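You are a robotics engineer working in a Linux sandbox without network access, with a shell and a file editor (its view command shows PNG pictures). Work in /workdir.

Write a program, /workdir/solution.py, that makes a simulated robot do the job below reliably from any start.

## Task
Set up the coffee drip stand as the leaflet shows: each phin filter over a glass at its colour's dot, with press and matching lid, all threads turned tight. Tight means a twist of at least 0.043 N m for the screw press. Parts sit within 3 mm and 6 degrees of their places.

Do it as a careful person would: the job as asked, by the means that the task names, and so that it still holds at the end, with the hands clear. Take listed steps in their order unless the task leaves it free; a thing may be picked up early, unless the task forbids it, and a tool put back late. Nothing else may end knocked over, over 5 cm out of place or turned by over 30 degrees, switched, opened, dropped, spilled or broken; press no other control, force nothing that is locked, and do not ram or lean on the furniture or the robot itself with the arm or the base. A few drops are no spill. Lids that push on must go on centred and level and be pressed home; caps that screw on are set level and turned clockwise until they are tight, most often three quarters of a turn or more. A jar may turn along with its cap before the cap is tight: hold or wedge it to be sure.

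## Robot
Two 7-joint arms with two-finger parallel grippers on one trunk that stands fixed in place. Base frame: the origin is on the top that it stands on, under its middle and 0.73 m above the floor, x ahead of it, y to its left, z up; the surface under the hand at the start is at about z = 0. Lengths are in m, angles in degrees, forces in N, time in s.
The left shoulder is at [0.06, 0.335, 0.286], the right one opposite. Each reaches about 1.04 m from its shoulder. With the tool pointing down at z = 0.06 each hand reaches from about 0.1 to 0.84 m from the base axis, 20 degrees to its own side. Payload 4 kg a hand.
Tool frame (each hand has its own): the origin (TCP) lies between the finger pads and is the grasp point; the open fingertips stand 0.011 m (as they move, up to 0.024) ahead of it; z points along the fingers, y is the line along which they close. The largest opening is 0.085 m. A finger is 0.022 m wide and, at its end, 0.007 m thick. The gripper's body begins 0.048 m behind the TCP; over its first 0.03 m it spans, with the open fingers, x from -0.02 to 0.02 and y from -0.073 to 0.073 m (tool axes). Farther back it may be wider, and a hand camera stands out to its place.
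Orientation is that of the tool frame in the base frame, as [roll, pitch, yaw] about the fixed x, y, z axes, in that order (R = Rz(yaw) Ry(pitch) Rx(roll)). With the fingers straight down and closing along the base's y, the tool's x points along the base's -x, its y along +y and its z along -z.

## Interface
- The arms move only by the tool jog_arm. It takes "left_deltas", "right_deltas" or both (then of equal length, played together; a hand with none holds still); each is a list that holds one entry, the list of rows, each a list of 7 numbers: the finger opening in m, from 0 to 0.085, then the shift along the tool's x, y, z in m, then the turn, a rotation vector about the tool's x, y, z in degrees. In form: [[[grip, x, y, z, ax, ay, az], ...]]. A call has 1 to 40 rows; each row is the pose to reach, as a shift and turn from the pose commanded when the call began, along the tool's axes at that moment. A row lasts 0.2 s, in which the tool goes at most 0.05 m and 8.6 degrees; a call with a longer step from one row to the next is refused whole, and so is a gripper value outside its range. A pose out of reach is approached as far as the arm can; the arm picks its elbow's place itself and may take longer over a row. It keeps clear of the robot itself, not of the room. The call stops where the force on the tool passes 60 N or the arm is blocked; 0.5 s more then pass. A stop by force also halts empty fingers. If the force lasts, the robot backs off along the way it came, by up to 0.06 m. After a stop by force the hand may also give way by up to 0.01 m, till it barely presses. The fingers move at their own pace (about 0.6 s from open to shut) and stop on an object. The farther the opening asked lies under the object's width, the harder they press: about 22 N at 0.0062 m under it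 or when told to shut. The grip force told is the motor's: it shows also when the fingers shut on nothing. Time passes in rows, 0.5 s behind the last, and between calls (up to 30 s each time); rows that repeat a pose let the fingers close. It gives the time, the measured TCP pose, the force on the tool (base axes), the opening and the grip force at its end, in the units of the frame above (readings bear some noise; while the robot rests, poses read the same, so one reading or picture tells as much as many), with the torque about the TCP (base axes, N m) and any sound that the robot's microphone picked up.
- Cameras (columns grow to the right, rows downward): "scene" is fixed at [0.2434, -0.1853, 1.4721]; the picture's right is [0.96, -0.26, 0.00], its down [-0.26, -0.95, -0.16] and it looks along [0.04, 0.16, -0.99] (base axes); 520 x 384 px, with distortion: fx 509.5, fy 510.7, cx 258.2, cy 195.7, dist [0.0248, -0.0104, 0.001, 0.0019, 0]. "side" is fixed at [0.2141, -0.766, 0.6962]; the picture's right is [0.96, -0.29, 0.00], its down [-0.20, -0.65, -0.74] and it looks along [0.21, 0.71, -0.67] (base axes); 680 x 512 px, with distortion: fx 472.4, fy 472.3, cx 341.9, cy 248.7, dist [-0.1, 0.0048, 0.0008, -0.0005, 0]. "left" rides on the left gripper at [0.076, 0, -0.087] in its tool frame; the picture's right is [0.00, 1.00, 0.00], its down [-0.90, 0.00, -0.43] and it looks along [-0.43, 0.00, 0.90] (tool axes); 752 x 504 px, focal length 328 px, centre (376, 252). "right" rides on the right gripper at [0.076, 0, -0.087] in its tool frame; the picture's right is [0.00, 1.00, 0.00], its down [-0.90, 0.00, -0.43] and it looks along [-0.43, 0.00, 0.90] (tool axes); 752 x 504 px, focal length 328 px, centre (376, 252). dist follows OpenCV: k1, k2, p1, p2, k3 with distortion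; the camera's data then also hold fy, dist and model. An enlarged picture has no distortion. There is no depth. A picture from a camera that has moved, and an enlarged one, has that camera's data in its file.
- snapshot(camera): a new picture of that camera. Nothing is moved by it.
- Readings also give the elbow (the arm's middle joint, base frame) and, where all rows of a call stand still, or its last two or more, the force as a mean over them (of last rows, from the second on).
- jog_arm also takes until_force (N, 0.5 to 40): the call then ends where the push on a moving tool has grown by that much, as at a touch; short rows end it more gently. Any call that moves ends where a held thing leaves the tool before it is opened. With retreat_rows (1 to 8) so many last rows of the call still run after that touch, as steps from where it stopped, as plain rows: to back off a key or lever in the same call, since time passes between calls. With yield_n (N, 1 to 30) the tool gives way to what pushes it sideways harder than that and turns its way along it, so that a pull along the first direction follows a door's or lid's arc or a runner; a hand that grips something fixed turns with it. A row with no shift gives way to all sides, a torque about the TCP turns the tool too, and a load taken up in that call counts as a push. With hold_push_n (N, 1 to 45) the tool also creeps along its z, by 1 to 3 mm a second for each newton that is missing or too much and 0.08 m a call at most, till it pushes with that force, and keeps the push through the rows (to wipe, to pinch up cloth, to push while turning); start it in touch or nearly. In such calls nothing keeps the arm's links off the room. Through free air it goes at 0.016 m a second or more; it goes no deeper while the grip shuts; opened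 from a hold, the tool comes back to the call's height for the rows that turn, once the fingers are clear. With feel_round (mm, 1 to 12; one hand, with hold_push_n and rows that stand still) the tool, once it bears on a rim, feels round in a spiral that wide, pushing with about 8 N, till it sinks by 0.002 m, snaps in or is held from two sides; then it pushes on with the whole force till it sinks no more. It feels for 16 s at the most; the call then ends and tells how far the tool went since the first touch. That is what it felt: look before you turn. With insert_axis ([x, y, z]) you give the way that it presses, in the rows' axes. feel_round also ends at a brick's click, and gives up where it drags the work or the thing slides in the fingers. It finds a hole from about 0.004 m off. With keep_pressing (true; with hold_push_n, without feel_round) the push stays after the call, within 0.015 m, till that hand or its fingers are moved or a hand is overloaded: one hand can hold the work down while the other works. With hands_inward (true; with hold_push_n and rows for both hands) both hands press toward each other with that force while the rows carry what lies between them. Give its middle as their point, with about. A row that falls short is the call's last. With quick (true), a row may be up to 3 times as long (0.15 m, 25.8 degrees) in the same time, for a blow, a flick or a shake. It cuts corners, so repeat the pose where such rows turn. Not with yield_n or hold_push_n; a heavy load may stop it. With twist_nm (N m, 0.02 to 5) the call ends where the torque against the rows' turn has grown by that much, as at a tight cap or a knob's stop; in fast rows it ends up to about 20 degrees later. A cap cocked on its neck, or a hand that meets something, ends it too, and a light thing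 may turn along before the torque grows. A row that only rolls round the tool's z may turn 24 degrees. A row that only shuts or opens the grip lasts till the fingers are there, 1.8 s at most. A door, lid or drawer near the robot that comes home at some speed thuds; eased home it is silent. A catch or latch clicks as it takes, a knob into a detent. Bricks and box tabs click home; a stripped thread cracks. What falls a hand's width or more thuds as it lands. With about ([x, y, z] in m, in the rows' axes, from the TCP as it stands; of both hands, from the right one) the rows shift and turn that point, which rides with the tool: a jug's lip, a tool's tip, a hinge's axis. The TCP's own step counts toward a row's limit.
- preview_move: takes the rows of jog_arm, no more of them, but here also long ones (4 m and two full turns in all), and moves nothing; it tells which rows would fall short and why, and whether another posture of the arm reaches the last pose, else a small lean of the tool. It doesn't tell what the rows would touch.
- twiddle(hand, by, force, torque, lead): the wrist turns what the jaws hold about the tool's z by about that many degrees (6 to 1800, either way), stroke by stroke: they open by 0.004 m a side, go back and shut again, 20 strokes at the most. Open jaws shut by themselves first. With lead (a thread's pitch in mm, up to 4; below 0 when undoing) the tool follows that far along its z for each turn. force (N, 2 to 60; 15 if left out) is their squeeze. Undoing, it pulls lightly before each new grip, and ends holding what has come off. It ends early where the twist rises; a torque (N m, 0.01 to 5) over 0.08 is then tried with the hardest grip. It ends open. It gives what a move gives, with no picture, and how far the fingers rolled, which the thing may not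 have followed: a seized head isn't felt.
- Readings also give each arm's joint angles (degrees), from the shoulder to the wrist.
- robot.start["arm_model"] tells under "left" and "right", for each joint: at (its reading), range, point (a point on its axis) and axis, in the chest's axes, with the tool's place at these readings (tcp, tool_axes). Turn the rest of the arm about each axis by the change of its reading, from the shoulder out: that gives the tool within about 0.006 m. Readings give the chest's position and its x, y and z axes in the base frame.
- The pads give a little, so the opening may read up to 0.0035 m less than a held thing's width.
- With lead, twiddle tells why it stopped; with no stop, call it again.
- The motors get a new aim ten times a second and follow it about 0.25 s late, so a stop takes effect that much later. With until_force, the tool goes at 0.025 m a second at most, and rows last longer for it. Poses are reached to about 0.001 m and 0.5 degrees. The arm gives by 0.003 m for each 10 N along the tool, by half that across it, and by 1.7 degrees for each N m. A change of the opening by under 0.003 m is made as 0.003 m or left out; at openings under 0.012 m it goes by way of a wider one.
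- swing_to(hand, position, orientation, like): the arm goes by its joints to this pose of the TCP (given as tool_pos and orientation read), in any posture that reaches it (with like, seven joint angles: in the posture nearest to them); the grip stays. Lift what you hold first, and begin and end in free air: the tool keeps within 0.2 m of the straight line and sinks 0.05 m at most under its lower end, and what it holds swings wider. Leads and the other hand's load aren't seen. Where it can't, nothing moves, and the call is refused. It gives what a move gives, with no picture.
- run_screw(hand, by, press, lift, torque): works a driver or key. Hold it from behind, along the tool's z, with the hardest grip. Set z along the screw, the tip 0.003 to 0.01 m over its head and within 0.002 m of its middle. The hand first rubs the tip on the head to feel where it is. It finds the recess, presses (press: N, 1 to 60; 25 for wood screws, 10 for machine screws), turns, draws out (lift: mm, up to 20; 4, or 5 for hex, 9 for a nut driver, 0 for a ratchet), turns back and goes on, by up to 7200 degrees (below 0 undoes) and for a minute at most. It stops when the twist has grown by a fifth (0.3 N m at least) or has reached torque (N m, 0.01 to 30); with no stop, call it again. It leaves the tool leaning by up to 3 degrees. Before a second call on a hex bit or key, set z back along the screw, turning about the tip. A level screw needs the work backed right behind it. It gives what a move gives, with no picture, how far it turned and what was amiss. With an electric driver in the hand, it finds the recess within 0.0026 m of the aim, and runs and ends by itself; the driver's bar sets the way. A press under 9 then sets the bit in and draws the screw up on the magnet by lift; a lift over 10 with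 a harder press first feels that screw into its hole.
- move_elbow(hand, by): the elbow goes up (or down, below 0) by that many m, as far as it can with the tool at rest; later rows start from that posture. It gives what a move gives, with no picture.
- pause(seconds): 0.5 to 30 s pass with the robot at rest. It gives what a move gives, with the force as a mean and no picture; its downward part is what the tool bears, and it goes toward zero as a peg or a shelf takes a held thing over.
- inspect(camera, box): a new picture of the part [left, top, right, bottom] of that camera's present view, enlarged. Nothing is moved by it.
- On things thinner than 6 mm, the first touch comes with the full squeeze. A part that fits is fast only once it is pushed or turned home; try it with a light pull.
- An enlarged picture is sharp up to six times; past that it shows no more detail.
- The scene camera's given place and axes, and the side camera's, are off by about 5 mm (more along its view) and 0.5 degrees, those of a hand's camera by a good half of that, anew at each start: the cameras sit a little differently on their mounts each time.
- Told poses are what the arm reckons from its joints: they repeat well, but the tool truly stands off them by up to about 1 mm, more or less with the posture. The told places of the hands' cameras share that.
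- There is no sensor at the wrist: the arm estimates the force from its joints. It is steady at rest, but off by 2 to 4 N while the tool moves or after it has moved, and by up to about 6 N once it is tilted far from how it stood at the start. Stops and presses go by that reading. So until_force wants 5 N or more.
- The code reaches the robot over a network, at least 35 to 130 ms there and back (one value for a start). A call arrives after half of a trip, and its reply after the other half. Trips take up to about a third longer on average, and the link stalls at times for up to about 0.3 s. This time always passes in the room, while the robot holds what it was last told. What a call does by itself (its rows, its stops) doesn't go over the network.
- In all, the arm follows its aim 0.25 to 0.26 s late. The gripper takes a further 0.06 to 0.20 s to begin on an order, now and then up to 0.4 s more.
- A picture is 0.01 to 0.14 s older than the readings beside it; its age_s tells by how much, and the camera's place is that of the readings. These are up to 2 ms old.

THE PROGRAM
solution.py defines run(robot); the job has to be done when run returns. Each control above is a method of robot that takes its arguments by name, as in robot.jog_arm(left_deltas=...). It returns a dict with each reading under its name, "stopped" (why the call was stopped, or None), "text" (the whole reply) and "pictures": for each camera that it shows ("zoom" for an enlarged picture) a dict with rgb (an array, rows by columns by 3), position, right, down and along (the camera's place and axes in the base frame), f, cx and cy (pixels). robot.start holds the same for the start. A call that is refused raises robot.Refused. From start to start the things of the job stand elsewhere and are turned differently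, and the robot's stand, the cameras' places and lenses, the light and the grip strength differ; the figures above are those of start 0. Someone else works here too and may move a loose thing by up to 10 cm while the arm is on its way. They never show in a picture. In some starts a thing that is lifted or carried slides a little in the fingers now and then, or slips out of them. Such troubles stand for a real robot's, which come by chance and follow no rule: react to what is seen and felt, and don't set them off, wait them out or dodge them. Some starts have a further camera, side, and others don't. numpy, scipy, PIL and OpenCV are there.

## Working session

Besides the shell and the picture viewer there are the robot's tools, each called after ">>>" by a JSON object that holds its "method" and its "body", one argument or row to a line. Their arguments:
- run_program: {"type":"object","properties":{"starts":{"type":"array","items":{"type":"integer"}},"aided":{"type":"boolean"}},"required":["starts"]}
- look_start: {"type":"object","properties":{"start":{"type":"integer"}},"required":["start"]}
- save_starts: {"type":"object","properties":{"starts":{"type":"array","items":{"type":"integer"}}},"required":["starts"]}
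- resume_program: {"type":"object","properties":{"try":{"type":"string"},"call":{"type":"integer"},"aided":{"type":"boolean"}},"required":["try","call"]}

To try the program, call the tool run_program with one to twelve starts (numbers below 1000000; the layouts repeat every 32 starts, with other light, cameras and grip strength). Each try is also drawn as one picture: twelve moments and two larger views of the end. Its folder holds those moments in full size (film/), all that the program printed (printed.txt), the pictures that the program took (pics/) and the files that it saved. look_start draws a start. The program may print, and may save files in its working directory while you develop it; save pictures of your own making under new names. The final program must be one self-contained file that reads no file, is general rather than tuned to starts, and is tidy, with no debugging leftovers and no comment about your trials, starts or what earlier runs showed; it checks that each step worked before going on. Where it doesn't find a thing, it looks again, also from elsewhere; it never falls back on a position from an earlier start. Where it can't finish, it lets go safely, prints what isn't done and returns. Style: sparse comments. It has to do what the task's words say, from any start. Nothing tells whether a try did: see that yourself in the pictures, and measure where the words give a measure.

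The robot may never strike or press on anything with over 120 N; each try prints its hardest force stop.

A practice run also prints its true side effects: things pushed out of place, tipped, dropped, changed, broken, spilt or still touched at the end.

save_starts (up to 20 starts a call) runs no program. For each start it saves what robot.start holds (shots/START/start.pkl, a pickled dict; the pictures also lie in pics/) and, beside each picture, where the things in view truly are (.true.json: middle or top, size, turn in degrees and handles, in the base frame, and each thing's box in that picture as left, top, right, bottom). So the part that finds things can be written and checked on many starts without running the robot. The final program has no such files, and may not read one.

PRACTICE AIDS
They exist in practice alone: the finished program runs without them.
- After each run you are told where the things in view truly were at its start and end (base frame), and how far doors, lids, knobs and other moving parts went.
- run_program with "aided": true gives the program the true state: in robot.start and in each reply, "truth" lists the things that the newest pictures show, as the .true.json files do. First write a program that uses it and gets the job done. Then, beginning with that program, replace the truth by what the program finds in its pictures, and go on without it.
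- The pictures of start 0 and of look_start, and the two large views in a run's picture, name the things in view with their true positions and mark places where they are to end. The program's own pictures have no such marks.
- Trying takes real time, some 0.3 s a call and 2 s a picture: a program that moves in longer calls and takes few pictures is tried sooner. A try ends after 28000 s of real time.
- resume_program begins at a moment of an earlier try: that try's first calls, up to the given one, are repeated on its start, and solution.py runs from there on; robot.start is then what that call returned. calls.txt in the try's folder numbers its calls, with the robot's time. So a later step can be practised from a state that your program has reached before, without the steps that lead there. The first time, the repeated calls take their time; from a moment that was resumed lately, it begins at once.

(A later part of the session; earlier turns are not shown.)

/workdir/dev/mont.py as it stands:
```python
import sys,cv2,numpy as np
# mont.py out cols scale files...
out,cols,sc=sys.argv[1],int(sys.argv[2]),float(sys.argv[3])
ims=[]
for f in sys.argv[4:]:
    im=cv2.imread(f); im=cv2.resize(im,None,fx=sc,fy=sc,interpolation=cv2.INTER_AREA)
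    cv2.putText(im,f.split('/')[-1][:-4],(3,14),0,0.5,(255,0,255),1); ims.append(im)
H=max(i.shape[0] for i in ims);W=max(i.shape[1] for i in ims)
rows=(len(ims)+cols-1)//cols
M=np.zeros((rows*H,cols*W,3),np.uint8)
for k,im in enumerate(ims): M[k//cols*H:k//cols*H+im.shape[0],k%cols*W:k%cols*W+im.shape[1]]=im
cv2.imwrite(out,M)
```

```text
right 0.38 -0.38 0.31 180 [ -5.5   2.9   3.4 103.2   0.2  73.8   8.9]
right 0.38 -0.22 0.31 180 [ 10.2   5.1  -9.3 100.6   0.9  74.2 -20. ]
right 0.33 -0.26 0.31 270 [  5.7  -3.2  -7.6 109.1  -0.7  73.8  77.2]
right 0.33 0.02 0.31 180 [ 51.5  19.   -1.   82.9   0.3  78.4 -52.9]
right 0.3 0.12 0.31 270 [ 50.2  29.4 -21.   68.7  10.6  83.4  20.7]
right 33.2 None [-25.9  -1.8   9.3 106.    0.3  75.7   0.1] [ 0.3  -0.5   0.32]
left 0.4 0.44 0.31 180 [-16.6   7.5   1.3  98.    0.1  74.6  18.1]
left 0.4 0.3 0.31 180 [ -2.6   5.5  -7.9 100.1   0.6  74.4  -5.5]
left 0.35 0.33 0.31 90 [ -7.8  -1.6  -7.2 107.6  -0.2  73.9  90.4]

start 8: the program ran to its end; ended at 42 s after 21 calls; force stops 0; side effects: none; picture: runs/015_start8/film.png
truly, at the start (base frame, m): drip stand middle [0.268, 0.098, 0.059], turned -105.0 degrees; filter shelf middle [0.296, -0.336, 0.021], turned 1.0 degrees; drip glass middle [0.195, -0.16, 0.042], turned -89.0 degrees; gold phin middle [0.305, 0.354, 0.037], turned -90.0 degrees; gold phin lid middle [0.412, 0.484, 0.025], turned -90.0 degrees; drip glass middle [0.295, -0.159, 0.042], turned -89.0 degrees; red phin middle [0.442, 0.25, 0.031], turned 71.0 degrees; red phin lid middle [0.198, 0.484, 0.025], turned -90.0 degrees; drip glass middle [0.395, -0.157, 0.042], turned -89.0 degrees; blue phin middle [0.198, 0.354, 0.037], turned -90.0 degrees; blue phin lid middle [0.305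, 0.484, 0.025], turned -90.0 degrees; screw press middle [0.195, -0.247, 0.032], turned -89.0 degrees; screw press middle [0.295, -0.245, 0.032], turned -89.0 degrees; screw press middle [0.395, -0.244, 0.032], turned -89.0 degrees; table chilli sauce bottle flip cap middle [0.38, 0.749, 0.177], turned to -0.0 degrees (shut 0.0, open 150.0); table chilli sauce bottle middle [0.38, 0.75, 0.091], turned 20.0 degrees
truly, at the end (base frame, m): drip stand middle [0.268, 0.098, 0.059], turned -105.0 degrees; filter shelf middle [0.296, -0.336, 0.021], turned 1.0 degrees; drip glass middle [0.195, -0.16, 0.042], turned -89.0 degrees; gold phin middle [0.305, 0.354, 0.037], turned -90.0 degrees; gold phin lid middle [0.412, 0.484, 0.025], turned -90.0 degrees; drip glass middle [0.295, -0.159, 0.042], turned -89.0 degrees; red phin middle [0.442, 0.25, 0.031], turned 71.0 degrees; red phin lid middle [0.198, 0.484, 0.025], turned -90.0 degrees; drip glass middle [0.395, -0.157, 0.042], turned -89.0 degrees; blue phin middle [0.198, 0.354, 0.037], turned -90.0 degrees; blue phin lid middle [0.305, 0.484, 0.025], turned -90.0 degrees; screw press middle [0.195, -0.247, 0.032], turned -89.0 degrees; screw press middle [0.295, -0.245, 0.032], turned -89.0 degrees; screw press middle [0.395, -0.244, 0.032], turned -89.0 degrees; phin tray middle [0.305, 0.439, 0.007], turned -90.0 degrees; yellow t-shirt middle [0.614, 0.251, 0.034], its own corners (two of the hem, then the upper outer ends) [[0.683, 0.251, 0.002], [0.626, 0.252, 0.001], [0.586, 0.345, 0.001], [0.673, 0.17, 0.005]], the middle of its top edge [0.522, 0.257, 0.002], 21% lying open
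truly, parts that move: table chilli sauce bottle flip cap turns from 0 (shut) to 150 (open) degrees: -0 at the start, -0 to -0 on the way, -0 at the end
[ 50.9  23.6   3.7  77.7  -1.5  78.6 132.7] [0.38 0.03 0.3 ] [ -23.8   24.8   19.2   84.6   -8.4   72.  -136. ] [0.44 0.61 0.26]
left 8.7 None [-31.6  -1.6   4.  105.8   0.   75.7   1.2] [0.3  0.5  0.32]
right 17.0 None [-18.2  -2.   16.9 106.    0.5  76.   -0.2] [ 0.3  -0.5   0.32]
right 0.38 -0.38 0.31 180 [ -5.2   2.7   4.2 103.4  -0.1  73.7   9. ]
right 0.38 -0.22 0.31 180 [ 10.8   5.1  -8.9 100.7   0.8  74.3 -19.4]
right 0.33 -0.26 0.31 270 [  6.   -3.   -7.6 109.   -0.5  73.9  76.5]
right 0.33 0.02 0.31 180 [ 50.8  19.   -2.   82.9   0.6  78.4 -52.9]
right 0.3 0.12 0.31 270 [ 49.7  29.8 -21.7  68.3  10.8  83.8  20. ]
right 35.6 None [-26.2  -1.7   9.2 105.8   0.2  75.9   0.1] [ 0.3  -0.5   0.32]
left 0.4 0.44 0.31 180 [-21.8   7.9  -4.8  97.5   1.   75.   17.1]
left 0.4 0.3 0.31 180 [ -7.5   5.5 -13.6 100.5   1.5  73.8  -6.5]
left 0.35 0.33 0.31 90 [-13.3  -1.3 -12.2 107.3  -0.8  74.   91.5]

start 9: the program ran to its end; ended at 42 s after 22 calls; force stops 0; side effects: none; picture: runs/015_start9/film.png
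truly, at the start (base frame, m): drip stand middle [0.363, 0.064, 0.059], turned 170.0 degrees; filter shelf middle [0.297, -0.411, 0.021], turned 177.0 degrees; drip glass middle [0.216, -0.226, 0.042], turned -86.0 degrees; gold phin middle [0.355, 0.304, 0.037], turned -90.0 degrees; gold phin lid middle [0.462, 0.434, 0.025], turned -90.0 degrees; drip glass middle [0.316, -0.219, 0.042], turned -86.0 degrees; red phin middle [0.491, 0.31, 0.037], turned 176.0 degrees; red phin lid middle [0.248, 0.434, 0.025], turned -90.0 degrees; drip glass middle [0.416, -0.212, 0.042], turned -86.0 degrees; blue phin middle [0.248, 0.304, 0.037], turned -90.0 degrees; blue phin lid middle [0.355, 0.434, 0.025], turned -90.0 degrees; screw press middle [0.223, -0.313, 0.032], turned -86.0 degrees; screw press middle [0.322, -0.306, 0.032], turned -86.0 degrees; screw press middle [0.422, -0.299, 0.032], turned -86.0 degrees; phin tray middle [0.355, 0.389, 0.007], turned -90.0 degrees; yellow t-shirt middle [0.664, 0.201, 0.034], its own corners (two of the hem, then the upper outer ends) [[0.733, 0.201, 0.002], [0.676, 0.202, 0.001], [0.636, 0.295, 0.001], [0.723, 0.12, 0.005]], the middle of its top edge [0.572, 0.207, 0.002], 21% lying open
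truly, at the end (base frame, m): drip stand middle [0.363, 0.064, 0.059], turned 170.0 degrees; filter shelf middle [0.297, -0.411, 0.021], turned 177.0 degrees; drip glass middle [0.216, -0.226, 0.042], turned -86.0 degrees; gold phin middle [0.355, 0.304, 0.037], turned -90.0 degrees; gold phin lid middle [0.462, 0.434, 0.025], turned -90.0 degrees; drip glass middle [0.316, -0.219, 0.042], turned -86.0 degrees; red phin middle [0.491, 0.31, 0.037], turned 176.0 degrees; red phin lid middle [0.248, 0.434, 0.025], turned -90.0 degrees; drip glass middle [0.416, -0.212, 0.042], turned -86.0 degrees; blue phin middle [0.248, 0.304, 0.037], turned -90.0 degrees; blue phin lid middle [0.355, 0.434, 0.025], turned -90.0 degrees; screw press middle [0.223, -0.313, 0.032], turned -86.0 degrees; screw press middle [0.322, -0.306, 0.032], turned -86.0 degrees; screw press middle [0.422, -0.299, 0.032], turned -86.0 degrees; phin tray middle [0.355, 0.389, 0.007], turned -90.0 degrees; drip glass tray middle [0.322, -0.304, 0.008], turned -86.0 degrees
truly, parts that move: table chilli sauce bottle flip cap turns from 0 (shut) to 150 (open) degrees: -0 at the start, -0 to -0 on the way, -0 at the end
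[ 42.5  19.4  -2.9  84.5   1.   76.  134.5] [ 0.38 -0.02  0.3 ] [  24.2   22.5   41.5   95.3  -15.8   68.2 -158.9] [0.49 0.37 0.25]
left 10.0 None [-18.7  -2.   16.4 106.1   0.5  75.8   0.3] [0.3  0.5  0.32]
right 18.3 None [-35.1  -1.4   0.4 105.5   0.   76.    0.5] [ 0.3  -0.5   0.32]
right 0.38 -0.38 0.31 180 [-20.4   3.5 -12.5 102.6   1.2  74.1   7.7]
right 0.38 -0.22 0.31 180 [ -3.2   6.  -24.1 100.3   2.4  74.3 -21.5]
right 0.33 -0.26 0.31 270 [ -8.5  -3.  -21.3 108.7  -1.3  73.8  77.8]
right 0.33 0.02 0.31 180 [ 45.5  19.3  -9.2  82.7   3.1  78.4 -55.4]
right 0.3 0.12 0.31 270 [ 46.3  30.8 -28.6  68.3  14.6  84.3  17.3]
right 35.6 None [-27.7  -1.9   7.8 106.    0.1  75.6   0.3] [ 0.3  -0.5   0.32]
left 0.4 0.44 0.31 180 [-10.6   7.3   8.3  98.4  -0.9  74.3  19.1]
left 0.4 0.3 0.31 180 [  3.3   5.3  -1.5 100.2   0.   74.7  -4.9]
left 0.35 0.33 0.31 90 [ -1.6  -1.9  -1.1 108.   -0.2  73.5  90.4]

start 10: the program ran to its end; ended at 43 s after 22 calls; force stops 0; side effects: none; picture: runs/015_start10/film.png
truly, at the start (base frame, m): drip stand middle [0.205, 0.195, 0.059], turned 176.0 degrees; filter shelf middle [0.337, -0.377, 0.021], turned 12.0 degrees; drip glass middle [0.205, -0.155, 0.042], turned -90.0 degrees; gold phin middle [0.305, 0.354, 0.037], turned -90.0 degrees; gold phin lid middle [0.412, 0.484, 0.025], turned -90.0 degrees; drip glass middle [0.305, -0.155, 0.042], turned -90.0 degrees; red phin middle [0.454, 0.241, 0.031], turned -27.0 degrees; red phin lid middle [0.198, 0.484, 0.025], turned -90.0 degrees; drip glass middle [0.405, -0.155, 0.042], turned -90.0 degrees; blue phin middle [0.198, 0.354, 0.037], turned -90.0 degrees; blue phin lid middle [0.305, 0.484, 0.025], turned -90.0 degrees; screw press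 middle [0.205, -0.242, 0.032], turned -90.0 degrees; screw press middle [0.305, -0.242, 0.032], turned -90.0 degrees; screw press middle [0.405, -0.242, 0.032], turned -90.0 degrees; table chilli sauce bottle flip cap middle [0.38, 0.749, 0.177], turned to -0.0 degrees (shut 0.0, open 150.0); table chilli sauce bottle middle [0.38, 0.75, 0.091], turned 20.0 degrees
truly, at the end (base frame, m): drip stand middle [0.205, 0.195, 0.059], turned 176.0 degrees; filter shelf middle [0.337, -0.377, 0.021], turned 12.0 degrees; drip glass middle [0.205, -0.155, 0.042], turned -90.0 degrees; gold phin middle [0.305, 0.354, 0.037], turned -90.0 degrees; gold phin lid middle [0.412, 0.484, 0.025], turned -90.0 degrees; drip glass middle [0.305, -0.155, 0.042], turned -90.0 degrees; red phin middle [0.454, 0.241, 0.031], turned -27.0 degrees; red phin lid middle [0.198, 0.484, 0.025], turned -90.0 degrees; drip glass middle [0.405, -0.155, 0.042], turned -90.0 degrees; blue phin middle [0.198, 0.354, 0.037], turned -90.0 degrees; blue phin lid middle [0.305, 0.484, 0.025], turned -90.0 degrees; screw press middle [0.205, -0.242, 0.032], turned -90.0 degrees; screw press middle [0.305, -0.242, 0.032], turned -90.0 degrees; screw press middle [0.405, -0.242, 0.032], turned -90.0 degrees; phin tray middle [0.305, 0.439, 0.007], turned -90.0 degrees; yellow t-shirt middle [0.614, 0.251, 0.034], its own corners (two of the hem, then the upper outer ends) [[0.683, 0.251, 0.002], [0.626, 0.252, 0.001], [0.586, 0.345, 0.001], [0.673, 0.17, 0.005]], the middle of its top edge [0.522, 0.257, 0.002], 21% lying open
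truly, parts that move: table chilli sauce bottle flip cap turns from 0 (shut) to 150 (open) degrees: -0 at the start, -0 to -0 on the way, -0 at the end
[ 49.   38.    4.8  54.3  -3.   87.8 134.9] [0.45 0.09 0.3 ] [ -29.6   22.5   16.4   84.3   -6.5   74.2 -133.5] [0.41 0.63 0.28]
left 8.9 None [-34.6  -1.6   0.9 105.8   0.   75.7   1.1] [0.3  0.5  0.32]
right 17.2 None [-24.3  -2.   11.  106.1   0.3  75.7  -0.2] [ 0.3  -0.5   0.32]
right 0.38 -0.38 0.31 180 [-10.7   3.1  -2.  102.9   0.2  74.1   9. ]
right 0.38 -0.22 0.31 180 [  5.8   5.5 -14.4 100.3   1.4  74.5 -20.5]
right 0.33 -0.26 0.31 270 [  0.7  -3.1 -12.3 109.   -0.8  73.8  77.6]
right 0.33 0.02 0.31 180 [ 49.1  19.   -3.9  82.7   1.2  78.4 -53.5]
right 0.3 0.12 0.31 270 [ 48.4  30.  -23.8  68.5  11.6  83.7  19.7]
right 34.9 None [-26.   -1.7   9.4 105.9   0.2  75.9   0.1] [ 0.3  -0.5   0.32]
left 0.4 0.44 0.31 180 [-24.7   8.   -7.9  97.4   1.3  75.1  17.1]
left 0.4 0.3 0.31 180 [-10.1   5.9 -16.5 100.1   1.8  74.1  -7.1]
left 0.35 0.33 0.31 90 [-15.9  -1.5 -15.  107.5  -0.6  73.6  91.1]

start 11: the program ran to its end; ended at 40 s after 20 calls; force stops 0; side effects: none; picture: runs/015_start11/film.png
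truly, at the start (base frame, m): drip stand middle [0.312, 0.068, 0.059], turned -13.0 degrees; filter shelf middle [0.352, -0.395, 0.019], turned 41.0 degrees; drip glass middle [0.205, -0.155, 0.042], turned -90.0 degrees; gold phin middle [0.305, 0.354, 0.037], turned -90.0 degrees; gold phin lid middle [0.412, 0.484, 0.025], turned -90.0 degrees; drip glass middle [0.305, -0.155, 0.042], turned -90.0 degrees; red phin middle [0.44, 0.366, 0.037], turned -127.0 degrees; red phin lid middle [0.198, 0.484, 0.025], turned -90.0 degrees; drip glass middle [0.405, -0.155, 0.042], turned -90.0 degrees; blue phin middle [0.198, 0.354, 0.037], turned -90.0 degrees; blue phin lid middle [0.305, 0.484, 0.025], turned -90.0 degrees; screw press middle [0.205, -0.242, 0.032], turned -90.0 degrees; screw press middle [0.305, -0.242, 0.032], turned -90.0 degrees; screw press middle [0.405, -0.242, 0.032], turned -90.0 degrees; table chilli sauce bottle flip cap middle [0.38, 0.749, 0.177], turned to -0.0 degrees (shut 0.0, open 150.0); table chilli sauce bottle middle [0.38, 0.75, 0.091], turned 20.0 degrees
truly, at the end (base frame, m): drip stand middle [0.312, 0.068, 0.059], turned -13.0 degrees; filter shelf middle [0.352, -0.395, 0.019], turned 41.0 degrees; drip glass middle [0.205, -0.155, 0.042], turned -90.0 degrees; gold phin middle [0.305, 0.354, 0.037], turned -90.0 degrees; gold phin lid middle [0.412, 0.484, 0.025], turned -90.0 degrees; drip glass middle [0.305, -0.155, 0.042], turned -90.0 degrees; red phin middle [0.44, 0.366, 0.037], turned -127.0 degrees; red phin lid middle [0.198, 0.484, 0.025], turned -90.0 degrees; drip glass middle [0.405, -0.155, 0.042], turned -90.0 degrees; blue phin middle [0.198, 0.354, 0.037], turned -90.0 degrees; blue phin lid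 middle [0.305, 0.484, 0.025], turned -90.0 degrees; screw press middle [0.205, -0.242, 0.032], turned -90.0 degrees; screw press middle [0.305, -0.242, 0.032], turned -90.0 degrees; screw press middle [0.405, -0.242, 0.032], turned -90.0 degrees; phin tray middle [0.305, 0.439, 0.007], turned -90.0 degrees; yellow t-shirt middle [0.614, 0.251, 0.034], its own corners (two of the hem, then the upper outer ends) [[0.683, 0.251, 0.002], [0.626, 0.252, 0.001], [0.586, 0.345, 0.001], [0.673, 0.17, 0.005]], the middle of its top edge [0.522, 0.257, 0.002], 21% lying open
truly, parts that move: table chilli sauce bottle flip cap turns from 0 (shut) to 150 (open) degrees: -0 at the start, -0 to -0 on the way, -0 at the end
[ 52.5  24.2   4.8  69.5  -2.   86.4 132.2] [0.37 0.04 0.34] [ -10.7   28.3   30.3   79.5  -14.3   76.  -138.5] [0.49 0.57 0.27]
left 8.7 None [-25.8  -1.8   9.5 106.    0.3  75.8   0.8] [0.3  0.5  0.32]
right 16.1 None [-36.2  -1.3  -0.4 105.5  -0.2  76.    0.5] [ 0.3  -0.5   0.32]
right 0.38 -0.38 0.31 180 [-21.3   3.5 -13.5 102.7   1.2  74.    7.8]
right 0.38 -0.22 0.31 180 [ -4.2   6.  -25.1 100.3   2.6  74.3 -21.6]
right 0.33 -0.26 0.31 270 [ -9.8  -2.8 -22.5 108.5  -1.1  74.   77.5]
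right 0.33 0.02 0.31 180 [ 48.2  18.9  -6.2  83.1   2.5  78.  -54.7]
right 0.3 0.12 0.31 270 [ 47.2  30.5 -25.9  68.   12.4  84.3  19.2]
right 34.2 None [-24.8  -1.7  10.3 105.9   0.4  75.9  -0.2] [ 0.3  -0.5   0.32]
left 0.4 0.44 0.31 180 [-17.    7.5   1.   98.1   0.   74.5  18.2]
left 0.4 0.3 0.31 180 [ -2.6   5.5  -8.3 100.1   1.   74.4  -5.9]
left 0.35 0.33 0.31 90 [ -8.5  -1.6  -7.4 107.6  -0.5  73.7  91.1]

start 12: the program ran to its end; ended at 41 s after 21 calls; force stops 0; side effects: none; picture: runs/015_start12/film.png
truly, at the start (base frame, m): drip stand middle [0.335, 0.064, 0.059], turned 172.0 degrees; filter shelf middle [0.346, -0.405, 0.021], turned 177.0 degrees; drip glass middle [0.26, -0.194, 0.042], turned -92.0 degrees; gold phin middle [0.371, 0.281, 0.037], turned -94.0 degrees; gold phin lid middle [0.486, 0.404, 0.025], turned -94.0 degrees; drip glass middle [0.36, -0.198, 0.042], turned -92.0 degrees; red phin middle [0.477, 0.274, 0.037], turned -94.0 degrees; red phin lid middle [0.273, 0.418, 0.025], turned -94.0 degrees; drip glass middle [0.46, -0.202, 0.042], turned -92.0 degrees; blue phin middle [0.264, 0.289, 0.037], turned -94.0 degrees; blue phin lid middle [0.379, 0.411, 0.025], turned -94.0 degrees; screw press middle [0.256, -0.281, 0.032], turned -92.0 degrees; screw press middle [0.356, -0.285, 0.032], turned -92.0 degrees; screw press middle [0.456, -0.289, 0.032], turned -92.0 degrees; table chilli sauce bottle flip cap middle [0.43, 0.699, 0.177], turned to -0.0 degrees (shut 0.0, open 150.0); drip stand leaflet middle [0.66, -0.173, 0.133], turned -90.0 degrees
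truly, at the end (base frame, m): drip stand middle [0.335, 0.064, 0.059], turned 172.0 degrees; filter shelf middle [0.346, -0.405, 0.021], turned 177.0 degrees; drip glass middle [0.26, -0.194, 0.042], turned -92.0 degrees; gold phin middle [0.371, 0.281, 0.037], turned -94.0 degrees; gold phin lid middle [0.486, 0.404, 0.025], turned -94.0 degrees; drip glass middle [0.36, -0.198, 0.042], turned -92.0 degrees; red phin middle [0.477, 0.274, 0.037], turned -94.0 degrees; red phin lid middle [0.273, 0.418, 0.025], turned -94.0 degrees; drip glass middle [0.46, -0.202, 0.042], turned -92.0 degrees; blue phin middle [0.264, 0.289, 0.037], turned -94.0 degrees; blue phin lid middle [0.379, 0.411, 0.025], turned -94.0 degrees; screw press middle [0.256, -0.281, 0.032], turned -92.0 degrees; screw press middle [0.356, -0.285, 0.032], turned -92.0 degrees; screw press middle [0.456, -0.289, 0.032], turned -92.0 degrees; phin tray middle [0.376, 0.366, 0.007], turned -94.0 degrees; drip glass tray middle [0.356, -0.283, 0.008], turned -92.0 degrees
truly, parts that move: table chilli sauce bottle flip cap turns from 0 (shut) to 150 (open) degrees: -0 at the start, -0 to -0 on the way, -0 at the end
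[ 17.7  25.9 -24.   81.7  10.6  74.7 137.7] [ 0.45 -0.07  0.27] [   3.3   16.6   30.4   88.6   -8.5   77.  -152. ] [0.46 0.47 0.31]
left 9.2 None [-36.   -1.4  -0.4 105.6   0.   75.7   0.9] [0.3  0.5  0.32]
right 17.8 None [-25.8  -1.7   9.4 105.9   0.4  75.8   0.6] [ 0.3  -0.5   0.32]
right 0.38 -0.38 0.31 180 [-12.2   3.2  -3.4 102.8   0.2  74.3   8.7]
right 0.38 -0.22 0.31 180 [  4.1   5.3 -15.7 100.4   1.5  74.1 -20.1]
right 0.33 -0.26 0.31 270 [ -0.3  -3.  -14.  109.   -0.7  73.9  76.2]
right 0.33 0.02 0.31 180 [ 48.4  19.   -5.5  83.    1.9  78.4 -54.1]
right 0.3 0.12 0.31 270 [ 47.8  30.2 -25.2  68.3  12.4  84.   19.4]
right 35.4 None [-22.8  -2.1  12.3 106.1   0.4  75.6   0.3] [ 0.3  -0.5   0.32]
left 0.4 0.44 0.31 180 [-25.9   7.9  -9.   97.6   1.2  75.   17. ]
left 0.4 0.3 0.31 180 [-10.9   6.  -17.8 100.1   2.2  74.1  -7.2]
left 0.35 0.33 0.31 90 [-17.2  -1.4 -16.2 107.4  -0.7  73.7  91.2]
```

```bash
cd /workdir; ls runs; for s in 1 3 7; do cat runs/015_start$s/printed.txt; done
```

```text
003_start0
004_start0
005_start0
006_start0
007_start0
007_start3
008_start0
009_start0
010_start0
011_start0
012_start0
013_start0
014_start0
015_start1
015_start10
015_start11
015_start12
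015_start2
015_start3
015_start4
015_start5
015_start6
015_start7
015_start8
015_start9
[ 49.5  25.    0.3  78.   -0.1  77.  130.7] [0.37 0.04 0.29] [  23.    12.3   57.2   89.2  -10.4   84.2 -145.3] [0.41 0.47 0.35]
left 8.1 None [-29.7  -1.7   5.6 105.9   0.2  75.7   0.3] [0.3  0.5  0.32]
right 16.1 None [-20.5  -1.9  14.7 106.1   0.5  75.8   0. ] [ 0.3  -0.5   0.32]
right 0.38 -0.38 0.31 180 [ -7.2   2.8   1.8 103.1   0.   74.    8.9]
right 0.38 -0.22 0.31 180 [  8.7   5.3 -10.9 100.7   0.9  74.1 -19.6]
right 0.33 -0.26 0.31 270 [  4.   -3.   -9.5 108.8  -0.7  74.3  76.5]
right 0.33 0.02 0.31 180 [ 50.4  19.   -2.6  83.    1.   78.4 -52.9]
right 0.3 0.12 0.31 270 [ 49.   29.6 -22.4  68.5  10.8  83.5  20.2]
right 32.6 None [-27.5  -1.6   8.  105.8   0.1  75.9   0.2] [ 0.3  -0.5   0.32]
left 0.4 0.44 0.31 180 [-20.6   7.6  -2.8  97.8   0.4  74.8  17.8]
left 0.4 0.3 0.31 180 [ -6.    5.5 -11.9 100.4   1.2  73.9  -6. ]
left 0.35 0.33 0.31 90 [-11.5  -1.2 -11.  107.2  -0.3  74.   90.5]
[ 48.7  23.2   1.1  79.5  -0.5  77.3 132.4] [0.38 0.02 0.29] [111.4 -33.3  80.7  98.6  32.9  87.9 146.1] [0.41 0.36 0.32]
left 8.1 None [-26.7  -1.8   8.4 105.9   0.5  75.8  -1.4] [0.3  0.5  0.32]
right 16.4 None [-22.2  -1.9  13.  106.1   0.4  75.7   0.1] [ 0.3  -0.5   0.32]
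right 0.38 -0.38 0.31 180 [ -9.    3.1   0.2 102.7   0.1  74.4   8.9]
right 0.38 -0.22 0.31 180 [  7.5   5.4 -12.5 100.5   1.1  74.3 -20.1]
right 0.33 -0.26 0.31 270 [  3.   -3.1 -10.5 109.   -0.7  73.7  76.5]
right 0.33 0.02 0.31 180 [ 50.9  18.7  -1.9  83.3   0.6  78.  -53.1]
right 0.3 0.12 0.31 270 [ 49.8  30.1 -21.7  67.8  10.8  84.4  20.3]
right 35.5 None [-28.1  -1.6   7.6 105.7   0.   76.    0.7] [ 0.3  -0.5   0.32]
left 0.4 0.44 0.31 180 [-18.2   7.3   0.2  98.2  -0.2  74.4  18.5]
left 0.4 0.3 0.31 180 [-3.3  5.9 -9.3 99.8  1.3 74.6 -6.4]
left 0.35 0.33 0.31 90 [ -9.1  -1.6  -8.3 107.7  -0.4  73.7  91. ]
[ 40.3  17.6  -4.1  84.    1.3  78.5 135.4] [ 0.38 -0.03  0.31] [   0.2   26.7   38.5   82.   -16.7   77.  -141. ] [0.49 0.52 0.28]
left 9.2 None [-25.5  -1.8   9.8 105.9   0.3  75.8   0.7] [0.3  0.5  0.32]
right 16.7 None [-18.8  -1.8  16.4 105.8   0.4  76.2   0.3] [ 0.3  -0.5   0.32]
right 0.38 -0.38 0.31 180 [ -5.5   2.9   3.4 103.2   0.2  73.8   8.9]
right 0.38 -0.22 0.31 180 [ 10.2   5.1  -9.3 100.6   0.9  74.2 -20. ]
right 0.33 -0.26 0.31 270 [  5.7  -3.2  -7.6 109.1  -0.7  73.8  77.2]
right 0.33 0.02 0.31 180 [ 51.5  19.   -1.   82.9   0.3  78.4 -52.9]
right 0.3 0.12 0.31 270 [ 50.2  29.4 -21.   68.7  10.6  83.4  20.7]
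right 33.2 None [-25.9  -1.8   9.3 106.    0.3  75.7   0.1] [ 0.3  -0.5   0.32]
left 0.4 0.44 0.31 180 [-16.6   7.5   1.3  98.    0.1  74.6  18.1]
left 0.4 0.3 0.31 180 [ -2.6   5.5  -7.9 100.1   0.6  74.4  -5.5]
left 0.35 0.33 0.31 90 [ -7.8  -1.6  -7.2 107.6  -0.2  73.9  90.4]
```

```bash
cd /workdir; ls runs/015_start1/pics | grep png | tr '\n' ' '; python3 dev/mont.py v/a.png 3 0.8 $(ls runs/015_start11/pics/*.png | grep -v 000_) runs/015_start11/pics/000_right.png
```

```text
000_left.png 000_right.png 000_scene.png 000_side.png 007_right.png 009_right.png 012_right.png 014_right.png 017_right.png 021_left.png 023_left.png 025_left.png 
```

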